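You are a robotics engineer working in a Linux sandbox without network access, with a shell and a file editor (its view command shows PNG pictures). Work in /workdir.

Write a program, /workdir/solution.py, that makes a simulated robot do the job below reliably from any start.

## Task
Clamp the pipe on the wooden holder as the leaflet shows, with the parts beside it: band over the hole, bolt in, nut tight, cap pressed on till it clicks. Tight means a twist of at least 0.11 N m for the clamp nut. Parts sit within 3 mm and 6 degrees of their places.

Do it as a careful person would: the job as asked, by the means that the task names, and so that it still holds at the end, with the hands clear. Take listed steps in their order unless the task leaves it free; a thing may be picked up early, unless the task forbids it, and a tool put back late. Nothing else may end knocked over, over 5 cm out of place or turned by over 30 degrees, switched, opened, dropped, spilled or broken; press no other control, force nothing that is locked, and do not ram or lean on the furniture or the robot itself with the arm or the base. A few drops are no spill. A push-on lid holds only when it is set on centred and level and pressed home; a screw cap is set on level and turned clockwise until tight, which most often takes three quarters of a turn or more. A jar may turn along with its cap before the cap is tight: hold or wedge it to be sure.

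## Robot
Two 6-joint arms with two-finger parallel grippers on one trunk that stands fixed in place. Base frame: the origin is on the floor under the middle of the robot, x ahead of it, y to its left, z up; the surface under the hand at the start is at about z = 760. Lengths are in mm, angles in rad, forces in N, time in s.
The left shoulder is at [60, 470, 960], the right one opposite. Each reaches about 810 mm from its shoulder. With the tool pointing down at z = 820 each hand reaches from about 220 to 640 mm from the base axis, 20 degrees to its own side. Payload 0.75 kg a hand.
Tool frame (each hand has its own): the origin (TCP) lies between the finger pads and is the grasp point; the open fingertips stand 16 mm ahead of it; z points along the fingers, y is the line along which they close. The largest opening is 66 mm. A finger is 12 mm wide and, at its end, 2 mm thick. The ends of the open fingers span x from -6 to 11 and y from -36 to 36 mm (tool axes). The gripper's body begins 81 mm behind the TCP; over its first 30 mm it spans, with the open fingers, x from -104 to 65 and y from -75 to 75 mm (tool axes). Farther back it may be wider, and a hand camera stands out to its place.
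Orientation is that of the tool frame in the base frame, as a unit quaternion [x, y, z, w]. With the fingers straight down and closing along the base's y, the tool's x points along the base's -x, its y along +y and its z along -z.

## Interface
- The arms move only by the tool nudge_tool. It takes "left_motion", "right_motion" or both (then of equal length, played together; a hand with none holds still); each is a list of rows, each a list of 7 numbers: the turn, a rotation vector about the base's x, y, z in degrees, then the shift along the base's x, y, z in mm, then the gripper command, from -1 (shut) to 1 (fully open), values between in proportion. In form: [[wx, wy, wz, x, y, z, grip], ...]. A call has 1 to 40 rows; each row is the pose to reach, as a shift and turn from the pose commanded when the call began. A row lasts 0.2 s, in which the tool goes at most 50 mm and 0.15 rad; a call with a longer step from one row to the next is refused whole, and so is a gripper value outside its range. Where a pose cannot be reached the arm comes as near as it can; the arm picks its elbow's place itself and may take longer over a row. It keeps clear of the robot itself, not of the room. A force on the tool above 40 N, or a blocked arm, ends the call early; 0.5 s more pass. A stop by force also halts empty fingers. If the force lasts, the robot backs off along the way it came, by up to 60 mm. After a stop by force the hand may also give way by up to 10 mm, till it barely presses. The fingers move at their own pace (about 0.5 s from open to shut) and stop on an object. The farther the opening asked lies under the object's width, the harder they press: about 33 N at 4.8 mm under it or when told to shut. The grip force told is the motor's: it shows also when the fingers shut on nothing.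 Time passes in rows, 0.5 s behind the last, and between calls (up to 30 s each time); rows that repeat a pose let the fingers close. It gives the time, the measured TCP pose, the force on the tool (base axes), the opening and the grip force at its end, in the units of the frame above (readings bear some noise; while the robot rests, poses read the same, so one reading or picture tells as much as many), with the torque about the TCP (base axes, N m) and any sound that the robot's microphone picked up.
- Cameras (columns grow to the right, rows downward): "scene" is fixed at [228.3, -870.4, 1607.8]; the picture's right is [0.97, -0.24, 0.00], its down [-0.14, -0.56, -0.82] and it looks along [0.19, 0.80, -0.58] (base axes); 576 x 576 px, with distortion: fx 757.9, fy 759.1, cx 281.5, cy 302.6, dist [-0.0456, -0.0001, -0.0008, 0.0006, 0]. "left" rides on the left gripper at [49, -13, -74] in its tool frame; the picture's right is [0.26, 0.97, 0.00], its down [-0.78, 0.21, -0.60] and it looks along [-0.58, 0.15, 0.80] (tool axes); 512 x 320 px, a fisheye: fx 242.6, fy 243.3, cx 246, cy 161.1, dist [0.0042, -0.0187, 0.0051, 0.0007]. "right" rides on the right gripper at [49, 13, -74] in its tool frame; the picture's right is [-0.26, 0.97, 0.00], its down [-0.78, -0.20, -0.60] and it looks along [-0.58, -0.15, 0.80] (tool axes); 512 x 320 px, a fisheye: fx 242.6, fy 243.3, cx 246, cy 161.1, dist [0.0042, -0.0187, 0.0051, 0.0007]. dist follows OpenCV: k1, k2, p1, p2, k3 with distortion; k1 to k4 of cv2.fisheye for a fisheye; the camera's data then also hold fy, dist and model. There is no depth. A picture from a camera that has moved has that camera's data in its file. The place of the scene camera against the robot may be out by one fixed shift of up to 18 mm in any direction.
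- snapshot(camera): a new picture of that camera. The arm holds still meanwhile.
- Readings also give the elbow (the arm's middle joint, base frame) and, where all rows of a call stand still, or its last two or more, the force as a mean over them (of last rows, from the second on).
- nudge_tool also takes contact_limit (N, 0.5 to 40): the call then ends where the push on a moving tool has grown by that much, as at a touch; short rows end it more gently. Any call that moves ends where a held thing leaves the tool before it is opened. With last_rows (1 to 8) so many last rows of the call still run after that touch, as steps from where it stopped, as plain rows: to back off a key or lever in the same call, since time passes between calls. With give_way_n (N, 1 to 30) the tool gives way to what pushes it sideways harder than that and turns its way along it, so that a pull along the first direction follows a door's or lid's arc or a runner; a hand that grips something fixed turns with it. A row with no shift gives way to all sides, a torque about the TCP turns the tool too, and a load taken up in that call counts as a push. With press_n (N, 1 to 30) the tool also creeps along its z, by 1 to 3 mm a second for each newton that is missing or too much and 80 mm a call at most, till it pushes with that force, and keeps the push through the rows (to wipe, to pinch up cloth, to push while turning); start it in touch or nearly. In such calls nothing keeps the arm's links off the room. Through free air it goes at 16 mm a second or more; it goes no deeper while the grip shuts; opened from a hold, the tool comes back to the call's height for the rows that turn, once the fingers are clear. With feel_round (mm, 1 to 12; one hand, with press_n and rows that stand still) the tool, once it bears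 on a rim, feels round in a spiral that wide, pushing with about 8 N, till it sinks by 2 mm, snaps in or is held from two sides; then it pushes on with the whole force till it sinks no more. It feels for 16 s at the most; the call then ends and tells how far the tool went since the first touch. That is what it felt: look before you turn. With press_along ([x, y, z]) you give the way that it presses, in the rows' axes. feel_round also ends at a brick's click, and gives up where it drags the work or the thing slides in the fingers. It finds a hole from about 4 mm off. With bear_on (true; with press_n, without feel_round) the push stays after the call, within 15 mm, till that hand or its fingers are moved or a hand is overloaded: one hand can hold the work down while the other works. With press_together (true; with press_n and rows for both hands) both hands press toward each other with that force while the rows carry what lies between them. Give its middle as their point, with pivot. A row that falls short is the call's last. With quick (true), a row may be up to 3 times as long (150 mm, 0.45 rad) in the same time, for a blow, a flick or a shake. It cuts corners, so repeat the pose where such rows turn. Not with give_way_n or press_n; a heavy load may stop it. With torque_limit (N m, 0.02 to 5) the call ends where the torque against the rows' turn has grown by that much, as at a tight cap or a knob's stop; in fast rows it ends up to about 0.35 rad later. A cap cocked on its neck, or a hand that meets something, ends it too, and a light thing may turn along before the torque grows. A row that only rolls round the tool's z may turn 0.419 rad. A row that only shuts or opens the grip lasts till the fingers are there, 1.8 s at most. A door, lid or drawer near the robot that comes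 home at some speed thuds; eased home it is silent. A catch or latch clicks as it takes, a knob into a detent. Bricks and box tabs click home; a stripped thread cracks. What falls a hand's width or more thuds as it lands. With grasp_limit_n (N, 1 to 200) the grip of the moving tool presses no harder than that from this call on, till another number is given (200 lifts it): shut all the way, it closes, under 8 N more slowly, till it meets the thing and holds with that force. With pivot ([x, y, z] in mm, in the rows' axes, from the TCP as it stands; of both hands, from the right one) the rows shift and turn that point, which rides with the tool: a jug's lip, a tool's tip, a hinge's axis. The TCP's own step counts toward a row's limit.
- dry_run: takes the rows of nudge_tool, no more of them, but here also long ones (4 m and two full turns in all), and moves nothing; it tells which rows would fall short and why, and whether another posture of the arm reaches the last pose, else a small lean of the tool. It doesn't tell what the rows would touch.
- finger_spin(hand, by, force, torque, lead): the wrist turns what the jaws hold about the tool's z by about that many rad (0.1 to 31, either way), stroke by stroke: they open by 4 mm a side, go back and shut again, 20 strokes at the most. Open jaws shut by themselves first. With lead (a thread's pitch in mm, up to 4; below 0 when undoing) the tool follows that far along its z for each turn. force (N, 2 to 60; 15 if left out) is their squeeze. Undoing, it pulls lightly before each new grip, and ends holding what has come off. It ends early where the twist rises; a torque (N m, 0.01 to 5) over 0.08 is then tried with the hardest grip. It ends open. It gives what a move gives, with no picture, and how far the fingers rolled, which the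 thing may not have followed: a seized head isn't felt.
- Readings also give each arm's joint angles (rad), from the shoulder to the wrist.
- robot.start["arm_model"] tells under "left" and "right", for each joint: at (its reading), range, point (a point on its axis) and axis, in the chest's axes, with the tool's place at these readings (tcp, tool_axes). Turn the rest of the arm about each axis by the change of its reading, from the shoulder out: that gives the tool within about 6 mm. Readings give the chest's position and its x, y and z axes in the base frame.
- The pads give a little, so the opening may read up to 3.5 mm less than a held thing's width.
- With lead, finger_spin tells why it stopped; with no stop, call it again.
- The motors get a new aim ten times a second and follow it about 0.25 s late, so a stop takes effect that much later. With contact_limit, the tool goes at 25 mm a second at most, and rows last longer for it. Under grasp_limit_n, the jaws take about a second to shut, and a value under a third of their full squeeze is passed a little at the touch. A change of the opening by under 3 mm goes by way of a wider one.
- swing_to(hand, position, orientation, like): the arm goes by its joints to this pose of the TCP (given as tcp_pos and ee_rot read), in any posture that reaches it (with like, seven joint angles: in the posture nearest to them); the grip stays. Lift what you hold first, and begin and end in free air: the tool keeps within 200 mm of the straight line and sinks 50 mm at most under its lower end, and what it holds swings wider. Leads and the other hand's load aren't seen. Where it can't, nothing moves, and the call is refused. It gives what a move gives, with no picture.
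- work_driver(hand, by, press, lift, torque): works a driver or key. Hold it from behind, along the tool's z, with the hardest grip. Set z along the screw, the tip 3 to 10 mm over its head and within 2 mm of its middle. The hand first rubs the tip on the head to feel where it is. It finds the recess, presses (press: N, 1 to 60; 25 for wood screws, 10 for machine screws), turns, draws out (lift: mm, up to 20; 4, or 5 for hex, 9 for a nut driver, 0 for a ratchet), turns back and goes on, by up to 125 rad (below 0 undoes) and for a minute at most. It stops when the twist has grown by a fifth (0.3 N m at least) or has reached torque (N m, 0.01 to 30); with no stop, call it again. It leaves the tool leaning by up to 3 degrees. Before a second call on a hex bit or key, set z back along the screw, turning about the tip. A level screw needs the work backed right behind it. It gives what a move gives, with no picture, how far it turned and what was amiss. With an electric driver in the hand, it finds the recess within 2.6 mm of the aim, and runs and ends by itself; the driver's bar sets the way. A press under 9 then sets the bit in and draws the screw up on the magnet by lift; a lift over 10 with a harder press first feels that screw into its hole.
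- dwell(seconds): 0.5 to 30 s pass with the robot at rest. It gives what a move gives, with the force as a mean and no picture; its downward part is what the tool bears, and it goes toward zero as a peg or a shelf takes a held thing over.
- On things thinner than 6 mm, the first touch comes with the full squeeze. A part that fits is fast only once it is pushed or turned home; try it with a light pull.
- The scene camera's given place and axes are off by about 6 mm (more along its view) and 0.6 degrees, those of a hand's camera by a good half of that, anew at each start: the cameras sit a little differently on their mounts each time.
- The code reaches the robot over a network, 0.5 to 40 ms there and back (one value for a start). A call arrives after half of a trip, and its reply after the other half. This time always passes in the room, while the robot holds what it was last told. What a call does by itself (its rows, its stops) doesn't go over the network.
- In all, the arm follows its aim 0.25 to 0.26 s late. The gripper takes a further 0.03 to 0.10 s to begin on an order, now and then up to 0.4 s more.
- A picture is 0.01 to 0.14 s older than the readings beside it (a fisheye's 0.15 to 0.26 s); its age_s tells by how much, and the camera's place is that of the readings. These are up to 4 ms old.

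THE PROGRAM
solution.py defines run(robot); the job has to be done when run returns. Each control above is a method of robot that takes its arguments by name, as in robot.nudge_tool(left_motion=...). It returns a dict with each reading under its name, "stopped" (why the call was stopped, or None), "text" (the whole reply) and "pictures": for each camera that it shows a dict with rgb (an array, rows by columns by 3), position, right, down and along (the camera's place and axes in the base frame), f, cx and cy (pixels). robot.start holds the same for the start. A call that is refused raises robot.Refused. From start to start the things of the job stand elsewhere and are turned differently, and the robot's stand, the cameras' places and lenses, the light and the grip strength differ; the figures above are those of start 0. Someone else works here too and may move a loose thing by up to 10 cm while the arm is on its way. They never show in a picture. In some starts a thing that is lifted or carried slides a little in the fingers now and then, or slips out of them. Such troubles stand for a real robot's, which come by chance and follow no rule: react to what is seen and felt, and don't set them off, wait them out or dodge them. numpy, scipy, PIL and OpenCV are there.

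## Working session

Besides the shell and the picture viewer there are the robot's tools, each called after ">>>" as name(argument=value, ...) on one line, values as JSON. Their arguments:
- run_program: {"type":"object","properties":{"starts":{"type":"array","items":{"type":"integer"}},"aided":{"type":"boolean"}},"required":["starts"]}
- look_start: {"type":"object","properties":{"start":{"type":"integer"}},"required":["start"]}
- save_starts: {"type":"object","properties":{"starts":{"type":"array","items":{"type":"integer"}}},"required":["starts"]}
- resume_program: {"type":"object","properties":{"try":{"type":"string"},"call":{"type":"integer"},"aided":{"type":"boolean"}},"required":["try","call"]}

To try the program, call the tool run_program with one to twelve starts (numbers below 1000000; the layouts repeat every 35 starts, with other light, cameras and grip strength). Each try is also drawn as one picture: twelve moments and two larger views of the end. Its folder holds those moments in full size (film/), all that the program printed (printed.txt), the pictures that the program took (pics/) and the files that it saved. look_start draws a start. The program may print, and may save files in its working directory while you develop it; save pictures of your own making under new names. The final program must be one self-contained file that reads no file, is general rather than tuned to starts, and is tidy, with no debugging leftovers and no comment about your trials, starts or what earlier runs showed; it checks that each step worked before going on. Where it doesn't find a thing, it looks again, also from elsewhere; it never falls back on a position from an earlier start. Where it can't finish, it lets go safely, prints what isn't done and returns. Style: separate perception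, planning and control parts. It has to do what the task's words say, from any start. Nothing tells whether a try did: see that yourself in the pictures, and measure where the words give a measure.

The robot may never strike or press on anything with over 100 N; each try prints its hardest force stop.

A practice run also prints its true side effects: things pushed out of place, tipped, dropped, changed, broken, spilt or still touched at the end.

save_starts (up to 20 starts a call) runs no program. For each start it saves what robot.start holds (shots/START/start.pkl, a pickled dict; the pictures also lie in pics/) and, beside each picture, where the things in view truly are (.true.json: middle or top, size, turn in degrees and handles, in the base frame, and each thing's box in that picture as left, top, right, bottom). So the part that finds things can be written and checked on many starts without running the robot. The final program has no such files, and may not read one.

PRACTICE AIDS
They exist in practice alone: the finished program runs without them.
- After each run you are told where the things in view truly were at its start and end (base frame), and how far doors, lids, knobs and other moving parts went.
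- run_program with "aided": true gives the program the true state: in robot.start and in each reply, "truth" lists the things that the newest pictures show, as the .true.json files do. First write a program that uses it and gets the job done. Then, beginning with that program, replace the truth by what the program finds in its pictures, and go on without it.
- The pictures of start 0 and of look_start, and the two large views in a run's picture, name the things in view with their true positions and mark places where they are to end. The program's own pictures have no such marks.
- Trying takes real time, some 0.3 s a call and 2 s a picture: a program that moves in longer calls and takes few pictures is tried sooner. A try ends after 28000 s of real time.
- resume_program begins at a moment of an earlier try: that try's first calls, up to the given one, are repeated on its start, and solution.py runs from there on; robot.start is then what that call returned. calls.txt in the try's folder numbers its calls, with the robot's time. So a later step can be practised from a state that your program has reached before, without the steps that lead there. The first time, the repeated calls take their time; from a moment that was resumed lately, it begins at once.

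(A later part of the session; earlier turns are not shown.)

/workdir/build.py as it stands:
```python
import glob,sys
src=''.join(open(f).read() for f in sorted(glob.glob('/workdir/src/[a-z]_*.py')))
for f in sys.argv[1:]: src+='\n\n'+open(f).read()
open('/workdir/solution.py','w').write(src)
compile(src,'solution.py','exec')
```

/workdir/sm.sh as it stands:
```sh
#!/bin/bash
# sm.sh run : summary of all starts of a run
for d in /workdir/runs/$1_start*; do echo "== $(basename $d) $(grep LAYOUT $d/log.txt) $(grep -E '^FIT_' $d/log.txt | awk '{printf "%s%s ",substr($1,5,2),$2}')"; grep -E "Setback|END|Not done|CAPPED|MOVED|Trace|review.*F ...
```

```bash
cd /workdir && cat src/m_spanner.py src/m_handling.py
```

```text
# ======================================================================================
# Control: running the nut down with the fingers
# ======================================================================================

PITCH = 1.59
FLAT = np.pi / 3
NUT_GAP = 24.0   # the fingers clear the nut's corners, and still pass the band's tube
TIGHT = 0.25     # N m as read: the 0.11 asked for, the wrist's own friction, and a margin


class Spanner:
    """Turns the nut stroke by stroke with the wrist alone.

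    The fingertips stay just over the lug. Bolt and band slide along with the nut, so it also serves
    as the handle by which they are kept in their places.
    """

    def __init__(self, work, height=THREAD_START):
        self.work, self.arm, self.belief, self.height = work, work.arm, work.belief, height
        self.pivot = NUT_PAD   # the point of the hand that lies on the nut's axis
        self.bearing = np.arctan2(*(self.belief.at('bolt')[:3, 3] - SHOULDERS[work.side])[1::-1])
        self.lean, self.sway = 0, 0.0
        while self.lean < 14 and solve(work.side, self.stance(0, self.bearing))[2] < 0.72:
            self.lean += 2
        self.most_flats = 5 if self.lean < 3 else 3 if self.lean < 7 else 1
        if self.most_flats == 1:
            self.sway = 0.41 * np.tan(self.lean * DEG)

    def stance(self, over=0.0, heading=None):
        """The tool's pose for turning the nut. A hand that must lean far keeps its jaws level."""
        x, y, _ = self.belief.at('nut' if 'nut' in self.belief.mounted else 'bolt', 'holder')[:3, 3]
        z = NUT_SEAT + 5.9 + 0.5 * max(0, self.height - NUT_SEAT) + self.lean / 12 + over
        swing = wrap((heading_of(self.arm.tool) if heading is None else heading) - self.bearing)
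        aside = np.tan(np.clip(swing, -SWING, SWING)) if self.sway else 0
        rot = turn(Z * self.bearing) @ turn((aside * X - Y) * self.lean * DEG) @ turn(Z * swing) @ DOWN
        return pose(apply(self.belief.at('holder'), (x, y, z)), rot) @ pose(-NUT_PAD)

    def book(self):
        """Keeps the other arm away from all that the hand sweeps."""
        self.work.hands.make_way(self.arm.side, self.stance(5, self.bearing) @ turns(8))

    @property
    def held(self):
        """The x and y on the holder of the nut that the fingers hold."""
        return apply(self.belief.at(self.arm.side, 'holder'), self.pivot)[:2]

    def note_pivot(self):
        """The fingers centre the nut between them, but not along their width."""
        nut = self.belief.at('nut', self.arm.side)
        x = apply(nut, (0, 0, NUT_H / 2))[0]
        self.pivot = np.r_[np.clip(x, 0, 2 * NUT_PAD[0]), NUT_PAD[1:]]

    def feel_for_nut(self, flats=0):
        """Turns the open hand back for a stroke of so many flats; tells whether it closed on the nut."""
        arm = self.arm
        arm.settle(self.stance(), (2.2, 2.2, 2), NUT_PAD, 3)
        back = np.round(arm.q[5] / FLAT + min(flats / 2 + 0.1, 2.3))
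        if back:
            arm.roll(-FLAT * back, NUT_PAD, sway=self.sway)
        for lower in (0, 1.5):
            goal = self.stance(-lower)
            if not arm.settle(goal, 1.3, NUT_PAD, 10) and np.linalg.norm(arm.miss(goal, NUT_PAD)[:3]) > 4:
                raise Trouble('the fingers did not get to the nut')
            if 11 < arm.set_gap(0, 3) < 17:
                self.note_pivot()
                return True
            arm.set_gap(NUT_GAP)
        return False

    def take_hold(self, flats=0):
        if not self.feel_for_nut(flats):
            raise Trouble('the fingers did not find the nut')

    def slide(self, place, within, **how):
        """Slides the held nut to an x and y on the holder."""
        way = self.belief.at('holder')[:3, :2] @ (place - self.held)
        self.arm.shove(pose(way) @ self.arm.tool, (*within, np.inf), self.pivot, **how)

    def centre(self, nearly_down):
        """Keeps the bolt in the slot and the band over the hole.

        A push on the slot's end would tip the bolt or raise the lugs, until the nut holds both down.
        """
        x = self.held[0]
        if nearly_down:
            self.slide((max(x, BOLT_X + 0.3), 0), (1.0, 1.2), most=(3, 3, 0))
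            if self.held[0] < BOLT_X - 1.2:   # the bolt's neck binds in the slot
                self.arm.push(6 * self.belief.at('holder')[:3, 0], apply(self.arm.tool, self.pivot))
                self.arm.relax()
        elif roll_of(self.belief.at('band', 'holder')) > 5:
            self.slide((min(x, BOLT_X - 2.5), self.held[1]), (1.0, 3))
        else:
            self.slide((max(x, BOLT_X - 1.5), 0), (2.0, 4))

    def turn(self, angle, **options):
        """Turns the held nut; tells whether it went all the way."""
        before = self.arm.q[5]
        free = self.arm.roll(angle, self.pivot, sway=self.sway, **options)
        self.height -= PITCH * (self.arm.q[5] - before) / (1 + self.sway) / (2 * np.pi)
        if self.arm.gap < 11:
            raise Trouble('the fingers slipped off the nut')
        return free

    def wrench(self):
        """Turns on by small steps, short of slipping over the corners; tells whether the nut stood the twist."""
        arm, gap, most = self.arm, self.arm.gap, 0.0
        for k in range(12):
            self.turn(1.6 * DEG, unwind=k == 0)
            most = max(most, arm.twist)
            giving = most > TIGHT and arm.twist < most - 0.04
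            if most > TIGHT + 0.07 or giving or arm.gap > gap + 0.5 or arm.q[5] > 3.05:
                break
        return most > TIGHT

    def release(self):
        """Opens the fingers, and sees where nut and band have got to."""
        eyes, x = self.work.eyes, self.held[0]
        self.arm.set_gap(NUT_GAP)
        from_above = self.work.look()[:1]
        eyes.bolt_in_slot(x)
        eyes.find_nut_on_bolt(from_above, [max(NUT_SEAT, self.height)], 0.15)

    def tighten(self):
        """Runs the nut down till it stands the twist, and does so again in a fresh grip."""
        firm = False
        for _ in range(48 // self.most_flats + 10):
            free_flats = int((self.height - NUT_SEAT - 0.4) / (PITCH / 6))
            nearly_down = free_flats < 1
            flats = 0 if firm else min(2 if nearly_down else free_flats, self.most_flats)
            self.take_hold(flats)
            stiff = firm or self.height < NUT_SEAT - 1
            if not firm:
                self.centre(nearly_down)
                stiff |= not self.turn(flats * FLAT / 2 - self.arm.q[5],
                                       pace=0.06 if nearly_down else 0.13, torque_limit=0.1)
            before, firm = firm, stiff and self.wrench()
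            self.release()
            if before and firm:
                return
        raise Trouble('the nut did not get tight')

    def true_up(self):
        """Takes the tight nut as a handle, and leaves the band right over the hole."""
        for _ in range(4):
            y = np.mean([self.belief.at(name, 'holder')[1, 3] for name in ('band', 'nut')])
            if abs(y) < 1.3:
                return
            self.take_hold()
            self.slide((self.held[0], 0), (3, 0.7))
            self.release()

# ======================================================================================
# Control: moving, taking and setting down
# ======================================================================================

SURE = {'band': 0.3, 'bolt': 0.37, 'nut': 0.36, 'cap': 0.34}   # the support that leaves no doubt of a part
CLEAR, FAINT = 0.8, 0.6   # the shares of it that a part has in fair light, and in shade or glare


class Hands:
    """Both arms with their cameras, and what they do with any part."""

    def __init__(self, robot):
        self.robot, self.belief = robot, Belief()
        self.arms = {side: Arm(robot, self.belief, side) for side in SIDES}
        for side in SIDES:
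            self.arms[side].partner = self.arms[other_side(side)]
        self.eyes = Eyes(robot, self.belief, self.arms)
        self.planner = Planner(self.belief, self.arms)
        self.chooser = Chooser(self.belief, self.planner)

    def go(self, side, goal):
        if not self.arms[side].follow(self.planner.route(side, goal), rest=2):
            raise Trouble(f'the {side} arm was stopped on its way')

    def park(self, side):
        home = pose((290, 340 if side == 'left' else -330, 1040), DOWN)
        if np.linalg.norm(self.arms[side].miss(home)[:3]) > 40:
            self.go(side, home)

    def make_way(self, side, tools):
        """Books these poses for an arm, and parks the other one if it is near them."""
        other = other_side(side)
        self.planner.booked = {side: list(self.belief.joints_for(side, tools)), other: []}
        if self.planner.room(other, self.arms[other].tool, ignore=BULK)[0] < 30:
            self.park(other)

    def view(self, side, point, distance, **way):
        """Brings a camera to where it sees a point; tells whether there is such a place."""
        if self.arms[side].gap < OPEN_GAP - 8:
            self.arms[side].set_gap(OPEN_GAP, 1)
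        goal = self.planner.view(side, point, distance, **way)
        if goal is not None:
            self.go(side, goal)
        return goal is not None

    def sure(self, name):
        """The support that leaves no doubt of a loose part; less of a lying bolt's shape is known."""
        return SURE[name] * (0.8 if name == 'bolt' and self.belief.at(name)[2, 2] < 0.5 else 1)

    def sight(self, side, name, share):
        """Takes aim at a part; tells whether it is still there."""
        picture = self.eyes.picture(side)
        if name not in self.belief.mounted:
            return self.eyes.see(picture, name, share * self.sure(name))
        return self.eyes.see(picture, 'holder') + self.eyes.see(picture, name)

    def pick(self, side, name, grasp, share):
        """Closes a hand on a part; tells whether the part was still there."""
        arm, belief = self.arms[side], self.belief

        def goal(back=0.0):
            return pose(0.5 * back * Z) @ belief.at(name) @ grasp.at @ pose(-0.5 * back * Z)

        self.chooser.tried[side].append(goal())
        self.make_way(side, [goal(70), goal()])
        arm.set_gap(grasp.opening + 12, 1)
        self.go(side, goal(70))
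        for back in (28, 10):
            if not self.sight(side, name, share):
                self.back_off(side)
                return False
            arm.line(goal(back), 12, rest=1)
        arm.set_gap(grasp.opening, 1)
        self.sight(side, name, share)
        arm.settle(goal(8), (1.5, 1.5, 4))
        arm.step(goal(1), (1, 1, 2), pace=3, rest=1)
        arm.settle(goal(), (1.4, 1.4, 1.0), tries=5)
        if abs(arm.set_gap(0, 3) + 0.5 - grasp.width) > 3:
            arm.set_gap(grasp.opening)
            self.back_off(side)
            return False
        self.chooser.tried[side].clear()
        arm.holding = name
        belief.hang(name, side)
        belief.loosen(name, spread(1.0, 2.0))
        return True

    def lift(self, side):
        arm = self.arms[side]
        arm.line(pose(35 * Z) @ arm.tool, 9, rest=2)
        self.check_hold(side)

    def check_hold(self, side):
        self.eyes.see_held([self.eyes.picture(side)], self.arms[side].holding)

    def let_go(self, side, opening):
        arm = self.arms[side]
        arm.relax()
        self.belief.loosen(arm.unhand(), spread(0.8, 2.0))
        arm.set_gap(opening)

    def back_off(self, side, way=45.0):
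        arm = self.arms[side]
        arm.line(pose(0.5 * way * Z) @ arm.tool @ pose(-0.5 * way * Z), 8, rest=1)

    def held_at(self, side, at):
        """The tool's pose that brings the held part to a pose."""
        return at @ self.belief.at(side, self.arms[side].holding)

    def put_down(self, side, at):
        arm, name = self.arms[side], self.arms[side].holding
        self.make_way(side, [self.held_at(side, at)])
        self.go(side, self.held_at(side, pose(25 * Z) @ at))
        self.check_hold(side)
        arm.line(self.held_at(side, pose(7 * Z) @ at), 6, rest=1)
        arm.settle(self.held_at(side, pose(6 * Z) @ at), 3)
        for _ in range(3):
            above = self.belief.at(name)[2, 3] - at[2, 3]
            if above < 0.3:
                break
            arm.line(pose(-(above + 2) * Z) @ arm.tool, 2, touching=True, rest=1)
        self.let_go(side, arm.gap + 14)
        self.eyes.on_table(name, pose(np.r_[self.belief.at(name)[:2, 3], at[2, 3]], at[:3, :3]), 2, 3)
        self.back_off(side)

    def lay_aside(self, side):
        """Sets down what a hand holds wherever there is room."""
        name = self.arms[side].holding
        at = self.chooser.free_place(side, name, self.arms[side].gap)
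        if at is None:
            raise Trouble(f'there is no place to set the {name} down')
        self.put_down(side, at)
```

```bash
cd /workdir; sed -n 1,80p hooks.py
```

```text
# ---------------- dev hooks ----------------
import pickle as _pk, copy as _copy, time as _time, json as _json, traceback as _tb, resource as _res
np.set_printoptions(precision=2,suppress=True,linewidth=200)
import builtins as _bi
_logf=open('log.txt','w');_picf=open('pics.stream','wb');_callf=open('calls.stream','wb')
def print(*a,**k): _bi.print(*a,**k,file=_logf); _logf.flush()
def _dump(f,x): _pk.dump(x,f);f.flush()
_CAP=1200
class _Cap(Exception): pass
_D=dict(grip={},truth={},fresh=set(),calls=0,wall={},H=None,t0=_time.time(),lay=None,moved={})
_NAMES=dict(band='steel band clamp',bolt='short carriage bolt',nut='clamp nut',cap='white end cap',socket='tall socket',leaflet='clamp leaflet')
_BACK={v:k for k,v in _NAMES.items()}
def _v(v,f='%.1f'): return '('+' '.join(f%x for x in v)+')'
def _tw(t): d=twist_of(t); return _v(d[:3])+_v(d[3:]/DEG)
def _slim(rep): return {a:b for a,b in rep.items() if a not in('pictures','truth','text')}
class _Robot:
    def __init__(s,r):
        _dump(_callf,('start',{},_slim(r.start),0)); s._r=r; s.start=r.start; s.Refused=r.Refused; s._note(r.start)
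        if 'nut' in _D['truth']:
            HT=_json.load(open('/workdir/holder_true.json'))
            for k in HT:
                tt=[t for c in('scene','left','right') for t in _json.load(open(f'/workdir/shots/{k}/pics/000_{c}.true.json'))['things'] if t['name']=='clamp nut']
                if np.allclose(tt[0]['centre'],_D['truth']['nut']['centre'],atol=1.5): _D['lay']=int(k);_D['H']=np.r_[HT[k][:2],760];print('LAYOUT',k,HT[k][:2])
    def _note(s,rep):
        if rep.get('truth') is not None: _D['fresh']=set()
        for t in rep.get('truth',[]) or []:
            n=_BACK.get(t['name'],t['name']);o=_D['truth'].get(n);B=_D.get('B')
            if o and B and np.linalg.norm(np.subtract(o['centre'],t['centre']))>8 and n not in _D['grip'] and B.parents.get(n)=='holder' and n not in B.mounted: print('  MOVED',n,o['centre'],'->',t['centre'],t['yaw'],t['tilt'],'at #%d'%_D['calls'])
            _D['truth'][n]=t;_D['fresh'].add(n)
            if B and B.parents.get(n) not in SIDES: _D['grip'].pop(n,None)
    def __getattr__(s,k):
        f=getattr(s._r,k)
        def g(**kw):
            if _D['calls']>=_CAP: raise _Cap()
            _D['calls']+=1;t=_time.time()
            rep=f(**kw); t=_time.time()-t; s._note(rep); _dump(_callf,(k,kw,_slim(rep),t))
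            w=_D['wall'].setdefault(k,[0,0]);w[0]+=1;w[1]+=t
            head=' '.join(l for l in rep['text'].split('\n') if not l.startswith(('time_s','left_','right_','chest')) and 'joints allow a turn' not in l and 'stops so far' not in l)
            if k!='snapshot' and (rep['stopped'] or head): print('  #%d %s: %s'%(_D['calls'],k,head[:200].replace('\n',' ')))
            return rep
        return g
_MID=dict(band=(-16,0,0),bolt=(0,0,15),nut=(0,0,4.15),cap=(0,0,13.5),socket=(0,0,32),leaflet=(0,0,94))
def _state(B,n):
    h=B.at(n,'holder');c=apply(h,_MID[n]);x=_v(h[:3,3])
    x+=' r%.1f y%.0f'%(roll_of(h),yaw_of(h)/DEG) if n=='band' else ' t%.0f y%.0f'%(np.arccos(np.clip(h[2,2],-1,1))/DEG,yaw_of(h)/DEG)
    if n in _D['fresh'] and _D['H'] is not None:
        t=_D['truth'][n];x+=' E'+_v(c-(t['centre']-_D['H']))+' T t%d y%d'%(t['tilt'],t['yaw']+90*(n in('band','nut','leaflet')))
    if B.parents[n] in SIDES and n in _D['grip']: x+=' slip'+_v(twist_of(inverse(_D['grip'][n])@B.at(n,B.parents[n]))*[1,1,1,57,57,57],'%.0f')
    return x
def _lean(B): return dict(B.__dict__,cov=None)
_pic0=Eyes.picture
def _picture(self,side,data=None):
    _D['B']=self.belief
    data=data or self.robot.snapshot(camera=side)['pictures'][side]
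    p=_pic0(self,side,data); p.no=_D['calls']; p.key=(p.no,side); p.fits={}
    _dump(_picf,dict(kind='pic',key=p.key,no=p.no,side=side,data=dict(data,rgb=cv2.imencode('.png',np.asarray(data['rgb']))[1]),gap=self.arms[side].gap,gaps={s:a.gap for s,a in self.arms.items()},holding={s:a.holding for s,a in self.arms.items()},before=self.belief.__dict__,truth={k:_D['truth'][k] for k in _D['fresh']},H=_D['H'],where=[f.name for f in _tb.extract_stack()[-9:-1]]))
    return p
Eyes.picture=_picture
_fit0=Eyes.fit
def _fit(self,picture,name,*a,**k):
    f=_fit0(self,picture,name,*a,**k); picture.fits[name]=f; return f
Eyes.fit=_fit
_see0=Eyes.see
def _see(self,picture,name,*a,**k):
    pre=self.belief.at(name,picture.camera); ok=_see0(self,picture,name,*a,**k); f=picture.fits[name]
    d=twist_of(inverse(pre)@self.belief.at(name,picture.camera));B=self.belief
    if name!='holder' or not ok or np.linalg.norm(d[:3])>2.5: print('  #%d %s %s %s %.2f n%d d%.1f/%.0f %s'%(picture.no,picture.side[0],name,'ok' if ok else 'NO',f.support,f.count,np.linalg.norm(d[:3]),np.linalg.norm(d[3:])/DEG,'' if name=='holder' else _state(B,name)))
    _dump(_picf,dict(kind='see',key=picture.key,name=name,fit=f.__dict__,after=_lean(B))); return ok
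Eyes.see=_see
_hang0=Belief.hang
def _hang(self,name,parent):
    _hang0(self,name,parent)
    if parent in SIDES: _D['grip'][name]=self.at(name,parent)
Belief.hang=_hang
def _wrap(cls,k,show,before=None):
    f=getattr(cls,k)
    def g(self,*a,**kw):
        if before: print('%s #%d t%.0f'%(before(self,*a,**kw),_D['calls'],_time.time()-_D['t0']))
        n=_D['calls'];r=f(self,*a,**kw);t=show and show(self,r,_D['calls']-n,*a,**kw)
        if t: print('  #%d %s %s'%(_D['calls'],k,t))
```

```bash
cd /workdir && cat drops.json && python3 build.py hooks.py && wc -l solution.py
```

```text
{}
3065 solution.py
```

>>> run_program(starts=[61,62,63,64,65,66,69,70,73,74], aided=true)

```text
start 61: the program ran to its end; ended at 756 s after 402 calls; force stops 0; side effects: none; picture: runs/036_start61/film.png
truly, at the start (base frame, mm): steel band clamp middle [603.0, -57.0, 773.0], turned -110.0 degrees; short carriage bolt middle [337.0, -5.0, 775.0], turned -112.0 degrees; clamp nut middle [425.0, 54.0, 764.0], turned 80.0 degrees; white end cap middle [407.0, -142.0, 773.0], turned -22.0 degrees; tall socket middle [382.0, 124.0, 792.0], turned -91.0 degrees; clamp leaflet middle [694.0, 188.0, 854.0], turned -77.0 degrees
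truly, at the end (base frame, mm): steel band clamp middle [500.0, 110.0, 810.0], turned -90.0 degrees; short carriage bolt middle [482.0, 110.0, 813.0], turned -96.0 degrees; clamp nut middle [482.0, 110.0, 821.0], turned 52.0 degrees; white end cap middle [516.0, 36.0, 810.0], turned 0.0 degrees; spare repair clamp sprung half middle [426.0, -581.0, 990.0], turned to 16.4 degrees (shut 0.0, open 60.0); spare repair clamp middle [420.0, -582.0, 965.0], turned -80.0 degrees; tall socket middle [382.0, 124.0, 792.0], turned -91.0 degrees; steel parts dish middle [620.0, -590.0, 981.0], turned -90.0 degrees
truly, parts that move: spare repair clamp sprung half turns from 0 (shut) to 60 (open) degrees: 16.4 at the start, 16.4 to 16.4 on the way, 16.4 at the end; hose connector release collar slides from 0 (shut) to 4 (open) mm: -0 at the start, -0 to -0 on the way, -0 at the end; red supply valve lever turns from 0 (shut) to 90 (open) degrees: 0 at the start, 0 to 0 on the way, 0 at the end; blue bleed cock turns from 0 (shut) to 90 (open) degrees: 0 at the start, 0 to 0 on the way, 0 at the end; gauge needle turns from 0 (shut) to 270 (open) degrees: -0 at the start, -0 to -0 on the way, -0 at the end

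start 62: the program ran to its end; ended at 830 s after 409 calls; force stops 0; side effects: none; picture: runs/036_start62/film.png
truly, at the start (base frame, mm): steel band clamp middle [575.0, -21.0, 773.0], turned -101.0 degrees; short carriage bolt middle [357.0, 118.0, 775.0], turned -167.0 degrees; clamp nut middle [345.0, 36.0, 764.0], turned -63.0 degrees; white end cap middle [406.0, 39.0, 773.0], turned -9.0 degrees; tall socket middle [423.0, 98.0, 792.0], turned -80.0 degrees
truly, at the end (base frame, mm): steel band clamp middle [500.0, 159.0, 810.0], turned -90.0 degrees; short carriage bolt middle [482.0, 159.0, 813.0], turned -97.0 degrees; clamp nut middle [482.0, 159.0, 821.0], turned -71.0 degrees; white end cap middle [516.0, 86.0, 810.0], turned -180.0 degrees; spare repair clamp sprung half middle [426.0, -531.0, 990.0], turned to 16.4 degrees (shut 0.0, open 60.0); spare repair clamp middle [420.0, -532.0, 965.0], turned -80.0 degrees; carriage bolt middle [390.0, -647.0, 968.0], turned 120.0 degrees; tall socket middle [423.0, 98.0, 792.0], turned -80.0 degrees; steel parts dish middle [620.0, -540.0, 981.0], turned -90.0 degrees; small 7/16 inch socket middle [500.0, -680.0, 974.0], turned -90.0 degrees
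truly, parts that move: spare repair clamp sprung half turns from 0 (shut) to 60 (open) degrees: 16.4 at the start, 16.4 to 16.4 on the way, 16.4 at the end; blue bleed cock turns from 0 (shut) to 90 (open) degrees: 0 at the start, 0 to 0 on the way, 0 at the end

start 63: the program ran to its end; ended at 697 s after 393 calls; force stops 0; side effects: none; picture: runs/036_start63/film.png
truly, at the start (base frame, mm): steel band clamp middle [544.0, -89.0, 773.0], turned -91.0 degrees; short carriage bolt middle [416.0, -72.0, 775.0], turned -40.0 degrees; clamp nut middle [346.0, -20.0, 764.0], turned 71.0 degrees; white end cap middle [340.0, -179.0, 773.0], turned -61.0 degrees; tall socket middle [316.0, 122.0, 792.0], turned -113.0 degrees; clamp leaflet middle [587.0, 201.0, 854.0], turned -93.0 degrees
truly, at the end (base frame, mm): steel band clamp middle [450.0, 59.0, 810.0], turned -90.0 degrees; short carriage bolt middle [432.0, 59.0, 813.0], turned -96.0 degrees; clamp nut middle [432.0, 59.0, 821.0], turned 40.0 degrees; white end cap middle [466.0, -14.0, 810.0], turned 0.0 degrees; spare repair clamp sprung half middle [376.0, -631.0, 990.0], turned to 16.4 degrees (shut 0.0, open 60.0); spare repair clamp middle [370.0, -632.0, 965.0], turned -80.0 degrees; tall socket middle [316.0, 122.0, 792.0], turned -113.0 degrees; clamp leaflet middle [587.0, 201.0, 854.0], turned -93.0 degrees; carriage bolt middle [339.0, -747.0, 968.0], turned 120.0 degrees; 3/8 inch hex nut middle [338.0, -744.0, 968.0], turned 120.0 degrees; steel parts dish middle [570.0, -640.0, 981.0], turned -90.0 degrees
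truly, parts that move: spare repair clamp sprung half turns from 0 (shut) to 60 (open) degrees: 16.4 at the start, 16.4 to 16.4 on the way, 16.4 at the end; blue bleed cock turns from 0 (shut) to 90 (open) degrees: 0 at the start, 0 to 0 on the way, 0 at the end; red supply valve lever turns from 0 (shut) to 90 (open) degrees: 0 at the start, 0 to 0 on the way, 0 at the end; gauge needle turns from 0 (shut) to 270 (open) degrees: -0 at the start, -0 to -0 on the way, -0 at the end; hose connector release collar slides from 0 (shut) to 4 (open) mm: -0 at the start, -0 to -0 on the way, -0 at the end

start 64: the program ran to its end; ended at 797 s after 442 calls; force stops 0; side effects: none; picture: runs/036_start64/film.png
truly, at the start (base frame, mm): steel band clamp middle [534.0, -105.0, 773.0], turned -90.0 degrees; short carriage bolt middle [376.0, -44.0, 775.0], turned -30.0 degrees; clamp nut middle [422.0, 178.0, 764.0], turned 66.0 degrees; white end cap middle [421.0, -107.0, 773.0], turned -40.0 degrees; tall socket middle [423.0, 53.0, 792.0], turned -119.0 degrees; clamp leaflet middle [697.0, 96.0, 854.0], turned -78.0 degrees
truly, at the end (base frame, mm): steel band clamp middle [500.0, 111.0, 810.0], turned -90.0 degrees; short carriage bolt middle [482.0, 111.0, 813.0], turned -3.0 degrees; clamp nut middle [482.0, 111.0, 821.0], turned 60.0 degrees; white end cap middle [516.0, 36.0, 810.0], turned 0.0 degrees; spare repair clamp sprung half middle [426.0, -581.0, 990.0], turned to 16.4 degrees (shut 0.0, open 60.0); spare repair clamp middle [420.0, -582.0, 965.0], turned -80.0 degrees; tall socket middle [423.0, 53.0, 792.0], turned -119.0 degrees; steel parts dish middle [620.0, -590.0, 981.0], turned -90.0 degrees
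truly, parts that move: spare repair clamp sprung half turns from 0 (shut) to 60 (open) degrees: 16.4 at the start, 16.4 to 16.4 on the way, 16.4 at the end

start 65: the program ran to its end; ended at 2435 s after 998 calls; force stops 0; side effects: none; picture: runs/036_start65/film.png
truly, at the start (base frame, mm): steel band clamp middle [568.0, -111.0, 773.0], turned -126.0 degrees; short carriage bolt middle [407.0, 152.0, 775.0], turned 91.0 degrees; clamp nut middle [356.0, 50.0, 764.0], turned 28.0 degrees; white end cap middle [440.0, -123.0, 773.0], turned 93.0 degrees; tall socket middle [394.0, 250.0, 792.0], turned -85.0 degrees; clamp leaflet middle [668.0, 157.0, 854.0], turned -102.0 degrees
truly, at the end (base frame, mm): steel band clamp middle [500.0, 111.0, 808.0], turned -90.0 degrees; short carriage bolt middle [477.0, 110.0, 817.0], turned -177.0 degrees; clamp nut middle [356.0, 50.0, 764.0], turned 28.0 degrees; white end cap middle [440.0, -123.0, 773.0], turned 93.0 degrees; tall socket middle [394.0, 250.0, 792.0], turned -85.0 degrees; spare repair clamp sprung half middle [426.0, -581.0, 990.0], turned to 16.4 degrees (shut 0.0, open 60.0); spare repair clamp middle [420.0, -582.0, 965.0], turned -80.0 degrees; steel parts dish middle [620.0, -590.0, 981.0], turned -90.0 degrees
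truly, parts that move: spare repair clamp sprung half turns from 0 (shut) to 60 (open) degrees: 16.4 at the start, 16.4 to 16.4 on the way, 16.4 at the end; blue bleed cock turns from 0 (shut) to 90 (open) degrees: 0 at the start, 0 to 0 on the way, 0 at the end; red supply valve lever turns from 0 (shut) to 90 (open) degrees: 0 at the start, 0 to 0 on the way, 0 at the end; hose connector release collar slides from 0 (shut) to 4 (open) mm: -0 at the start, -0 to -0 on the way, -0 at the end

start 66: the program ran to its end; ended at 1003 s after 659 calls; force stops 0; side effects: none; picture: runs/036_start66/film.png
truly, at the start (base frame, mm): steel band clamp middle [521.0, -162.0, 773.0], turned -75.0 degrees; short carriage bolt middle [354.0, -247.0, 775.0], turned 52.0 degrees; clamp nut middle [350.0, 53.0, 764.0], turned -156.0 degrees; white end cap middle [323.0, -301.0, 773.0], turned 162.0 degrees; tall socket middle [350.0, 100.0, 792.0], turned -107.0 degrees; spare repair clamp sprung half middle [376.0, -681.0, 990.0], turned to 16.4 degrees (shut 0.0, open 60.0); spare repair clamp middle [370.0, -682.0, 965.0], turned -80.0 degrees; clamp leaflet middle [614.0, 89.0, 854.0], turned -87.0 degrees; steel parts dish middle [570.0, -690.0, 981.0], turned -90.0 degrees
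truly, at the end (base frame, mm): steel band clamp middle [450.0, 12.0, 810.0], turned -90.0 degrees; short carriage bolt middle [431.0, 12.0, 813.0], turned 81.0 degrees; clamp nut middle [431.0, 12.0, 821.0], turned -84.0 degrees; white end cap middle [466.0, -64.0, 810.0], turned 180.0 degrees; tall socket middle [350.0, 100.0, 792.0], turned -107.0 degrees; spare repair clamp sprung half middle [376.0, -681.0, 990.0], turned to 16.4 degrees (shut 0.0, open 60.0); spare repair clamp middle [370.0, -682.0, 965.0], turned -80.0 degrees
truly, parts that move: spare repair clamp sprung half turns from 0 (shut) to 60 (open) degrees: 16.4 at the start, 16.4 to 16.4 on the way, 16.4 at the end; blue bleed cock turns from 0 (shut) to 90 (open) degrees: 0 at the start, 0 to 0 on the way, 0 at the end; red supply valve lever turns from 0 (shut) to 90 (open) degrees: 0 at the start, 0 to 0 on the way, 0 at the end

start 69: the program ran to its end; ended at 683 s after 373 calls; force stops 0; side effects: none; picture: runs/036_start69/film.png
truly, at the start (base frame, mm): steel band clamp middle [496.0, 59.0, 773.0], turned -100.0 degrees; short carriage bolt middle [406.0, 171.0, 775.0], turned -19.0 degrees; clamp nut middle [424.0, 66.0, 764.0], turned 89.0 degrees; white end cap middle [405.0, -132.0, 773.0], turned -93.0 degrees; tall socket middle [436.0, 363.0, 792.0], turned -112.0 degrees
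truly, at the end (base frame, mm): steel band clamp middle [500.0, 210.0, 810.0], turned -90.0 degrees; short carriage bolt middle [482.0, 210.0, 813.0], turned -7.0 degrees; clamp nut middle [482.0, 210.0, 821.0], turned 49.0 degrees; white end cap middle [516.0, 136.0, 810.0], turned 0.0 degrees; spare repair clamp sprung half middle [426.0, -481.0, 990.0], turned to 16.4 degrees (shut 0.0, open 60.0); spare repair clamp middle [420.0, -482.0, 965.0], turned -80.0 degrees; tall socket middle [436.0, 363.0, 792.0], turned -112.0 degrees; small 7/16 inch socket middle [500.0, -630.0, 974.0], turned -90.0 degrees; steel parts dish middle [620.0, -490.0, 981.0], turned -90.0 degrees; large 3/4 inch socket middle [500.0, -690.0, 974.0], turned -50.0 degrees; top tool cabinet drawer middle [406.0, -720.0, 872.0], slid to 0.0 (shut 0.0, open 375.0)
truly, parts that move: top tool cabinet drawer slides from 0 (shut) to 375 (open) mm: 0 at the start, 0 to 0 on the way, 0 at the end; spare repair clamp sprung half turns from 0 (shut) to 60 (open) degrees: 16.4 at the start, 16.4 to 16.4 on the way, 16.4 at the end

start 70: the program ran to its end; ended at 887 s after 486 calls; force stops 0; side effects: none; picture: runs/036_start70/film.png
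truly, at the start (base frame, mm): steel band clamp middle [640.0, -91.0, 773.0], turned -96.0 degrees; short carriage bolt middle [359.0, 30.0, 775.0], turned -17.0 degrees; clamp nut middle [435.0, 17.0, 764.0], turned 83.0 degrees; white end cap middle [399.0, -59.0, 773.0], turned -124.0 degrees; tall socket middle [406.0, 157.0, 792.0], turned -107.0 degrees; clamp leaflet middle [693.0, 138.0, 854.0], turned -77.0 degrees
truly, at the end (base frame, mm): steel band clamp middle [500.0, 110.0, 810.0], turned -90.0 degrees; short carriage bolt middle [481.0, 110.0, 813.0], turned 84.0 degrees; clamp nut middle [481.0, 110.0, 821.0], turned 54.0 degrees; white end cap middle [516.0, 36.0, 810.0], turned 180.0 degrees; spare repair clamp sprung half middle [426.0, -581.0, 990.0], turned to 16.4 degrees (shut 0.0, open 60.0); spare repair clamp middle [420.0, -582.0, 965.0], turned -80.0 degrees; tall socket middle [406.0, 157.0, 792.0], turned -107.0 degrees; steel parts dish middle [620.0, -590.0, 981.0], turned -90.0 degrees
truly, parts that move: spare repair clamp sprung half turns from 0 (shut) to 60 (open) degrees: 16.4 at the start, 16.4 to 16.4 on the way, 16.4 at the end; blue bleed cock turns from 0 (shut) to 90 (open) degrees: 0 at the start, 0 to 0 on the way, 0 at the end; red supply valve lever turns from 0 (shut) to 90 (open) degrees: 0 at the start, 0 to 0 on the way, 0 at the end; hose connector release collar slides from 0 (shut) to 4 (open) mm: -0 at the start, -0 to -0 on the way, -0 at the end

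start 73: the program ran to its end; ended at 736 s after 397 calls; force stops 0; side effects: none; picture: runs/036_start73/film.png
truly, at the start (base frame, mm): steel band clamp middle [550.0, -48.0, 773.0], turned -96.0 degrees; short carriage bolt middle [443.0, -62.0, 775.0], turned 81.0 degrees; clamp nut middle [437.0, 184.0, 764.0], turned -159.0 degrees; white end cap middle [498.0, -138.0, 773.0], turned 119.0 degrees; tall socket middle [373.0, 174.0, 792.0], turned -74.0 degrees
truly, at the end (base frame, mm): steel band clamp middle [500.0, 108.0, 810.0], turned -90.0 degrees; short carriage bolt middle [482.0, 108.0, 813.0], turned 174.0 degrees; clamp nut middle [482.0, 108.0, 821.0], turned 170.0 degrees; white end cap middle [516.0, 36.0, 810.0], turned 0.0 degrees; spare repair clamp sprung half middle [426.0, -581.0, 990.0], turned to 16.4 degrees (shut 0.0, open 60.0); spare repair clamp middle [420.0, -582.0, 965.0], turned -80.0 degrees; tall socket middle [373.0, 174.0, 792.0], turned -74.0 degrees; carriage bolt middle [389.0, -697.0, 968.0], turned 120.0 degrees; steel parts dish middle [620.0, -590.0, 981.0], turned -90.0 degrees
truly, parts that move: spare repair clamp sprung half turns from 0 (shut) to 60 (open) degrees: 16.4 at the start, 16.4 to 16.4 on the way, 16.4 at the end; hose connector release collar slides from 0 (shut) to 4 (open) mm: -0 at the start, -0 to -0 on the way, -0 at the end

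start 74: the program ran to its end; ended at 780 s after 450 calls; force stops 0; side effects: none; picture: runs/036_start74/film.png
truly, at the start (base frame, mm): steel band clamp middle [592.0, -29.0, 773.0], turned -84.0 degrees; short carriage bolt middle [436.0, 192.0, 775.0], turned 98.0 degrees; clamp nut middle [488.0, 263.0, 764.0], turned 39.0 degrees; white end cap middle [515.0, -24.0, 773.0], turned 130.0 degrees; tall socket middle [449.0, 315.0, 792.0], turned -108.0 degrees; clamp leaflet middle [727.0, 206.0, 854.0], turned -87.0 degrees; spare repair clamp sprung half middle [476.0, -481.0, 990.0], turned to 16.4 degrees (shut 0.0, open 60.0); spare repair clamp middle [470.0, -482.0, 965.0], turned -80.0 degrees
truly, at the end (base frame, mm): steel band clamp middle [550.0, 210.0, 810.0], turned -90.0 degrees; short carriage bolt middle [532.0, 210.0, 813.0], turned 83.0 degrees; clamp nut middle [532.0, 210.0, 821.0], turned -12.0 degrees; white end cap middle [566.0, 136.0, 810.0], turned 0.0 degrees; spare repair clamp sprung half middle [476.0, -481.0, 990.0], turned to 16.4 degrees (shut 0.0, open 60.0); spare repair clamp middle [470.0, -482.0, 965.0], turned -80.0 degrees; tall socket middle [449.0, 315.0, 792.0], turned -108.0 degrees; carriage bolt middle [440.0, -597.0, 968.0], turned 120.0 degrees; steel parts dish middle [670.0, -490.0, 981.0], turned -90.0 degrees
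truly, parts that move: spare repair clamp sprung half turns from 0 (shut) to 60 (open) degrees: 16.4 at the start, 16.4 to 16.4 on the way, 16.4 at the end
```

```bash
cd /workdir && cp tmp/solution_035_good.py solution.py; ./sm.sh 036 | cut -c1-200
```

```text
== 036_start61 LAYOUT 26 [517.3, 109.7] BA#31 BO#136 NU#218 CA#360 
  #360 review {'band': np.True_, 'bolt': np.True_, 'nut': np.False_}
END calls 402 wall 946 cpu 32 mem 194 {'nudge_tool': (271, 788), 'snapshot': (131, 126)}
== 036_start62 LAYOUT 27 [517.3, 159.7] BA#57 BO#131 NU#228 CA#367 
  MOVED bolt [357.0, 118.0, 775.0] -> [382.0, 213.0, 775.0] -156.0 0 at #134
END calls 409 wall 982 cpu 32 mem 213 {'nudge_tool': (267, 810), 'snapshot': (142, 139)}
== 036_start63 LAYOUT 28 [467.29999999999995, 59.7] BA#31 BO#76 NU#187 CA#350 
  #350 review {'band': np.True_, 'bolt': np.True_, 'nut': np.False_}
END calls 393 wall 853 cpu 30 mem 193 {'nudge_tool': (262, 701), 'snapshot': (131, 122)}
== 036_start64 LAYOUT 29 [517.3, 109.7] BA#31 BO#104 NU#243 CA#402 
  MOVED bolt [376.0, -44.0, 775.0] -> [470.0, -33.0, 775.0] -29.0 0 at #106
END calls 442 wall 974 cpu 34 mem 195 {'nudge_tool': (298, 793), 'snapshot': (144, 147)}
== 036_start65 LAYOUT 30 [517.3, 109.7] BA#33 BO#104 BO#194 BO#554 BO#629 
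  #187 review {'band': np.True_, 'bolt': np.False_}
Setback: the bolt is not in the slot.
  #194 review {'band': np.True_, 'bolt': np.False_}
Setback: no arm can bring the bolt to its place.
  #554 review {'band': np.True_, 'bolt': np.False_}
Setback: no arm can bring the bolt to its place.
  #629 review {'band': np.True_, 'bolt': np.False_}
Setback: no arm can bring the bolt to its place.
Not done: bolt, nut, cap.
END calls 998 wall 2307 cpu 106 mem 227 {'nudge_tool': (575, 1853), 'snapshot': (423, 350)}
== 036_start66 LAYOUT 31 [467.29999999999995, 9.700000000000003] BA#30 BO#72 NU#169 NU#405 CA#619 
Setback: the fingers did not get to the nut.
END calls 659 wall 1356 cpu 39 mem 194 {'nudge_tool': (509, 1177), 'snapshot': (150, 139)}
== 036_start69 LAYOUT 34 [517.3, 209.7] BA#30 BO#75 NU#158 CA#301 
  #301 review {'band': np.True_, 'bolt': np.False_, 'nut': np.False_}
END calls 373 wall 864 cpu 30 mem 195 {'nudge_tool': (246, 711), 'snapshot': (127, 123)}
== 036_start70 LAYOUT 0 [517.3, 109.7] BA#33 BO#106 BO#137 BO#178 NU#280 CA#441 
Setback: the bolt slipped out of the fingers.
  #137 review {'band': np.True_, 'bolt': np.False_}
Setback: the bolt slipped out of the fingers.
  #178 review {'band': np.True_, 'bolt': np.False_}
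END calls 486 wall 1053 cpu 36 mem 195 {'nudge_tool': (327, 859), 'snapshot': (159, 157)}
== 036_start73 LAYOUT 3 [517.3, 109.7] BA#33 BO#102 NU#214 CA#357 
  #357 review {'band': np.True_, 'bolt': np.True_, 'nut': np.False_}
END calls 397 wall 915 cpu 32 mem 195 {'nudge_tool': (264, 754), 'snapshot': (133, 127)}
== 036_start74 LAYOUT 4 [567.3, 209.7] BA#32 BO#109 NU#203 CA#377 
  #377 review {'band': np.True_, 'bolt': np.True_, 'nut': np.False_}
END calls 450 wall 978 cpu 32 mem 195 {'nudge_tool': (306, 795), 'snapshot': (144, 150)}
```

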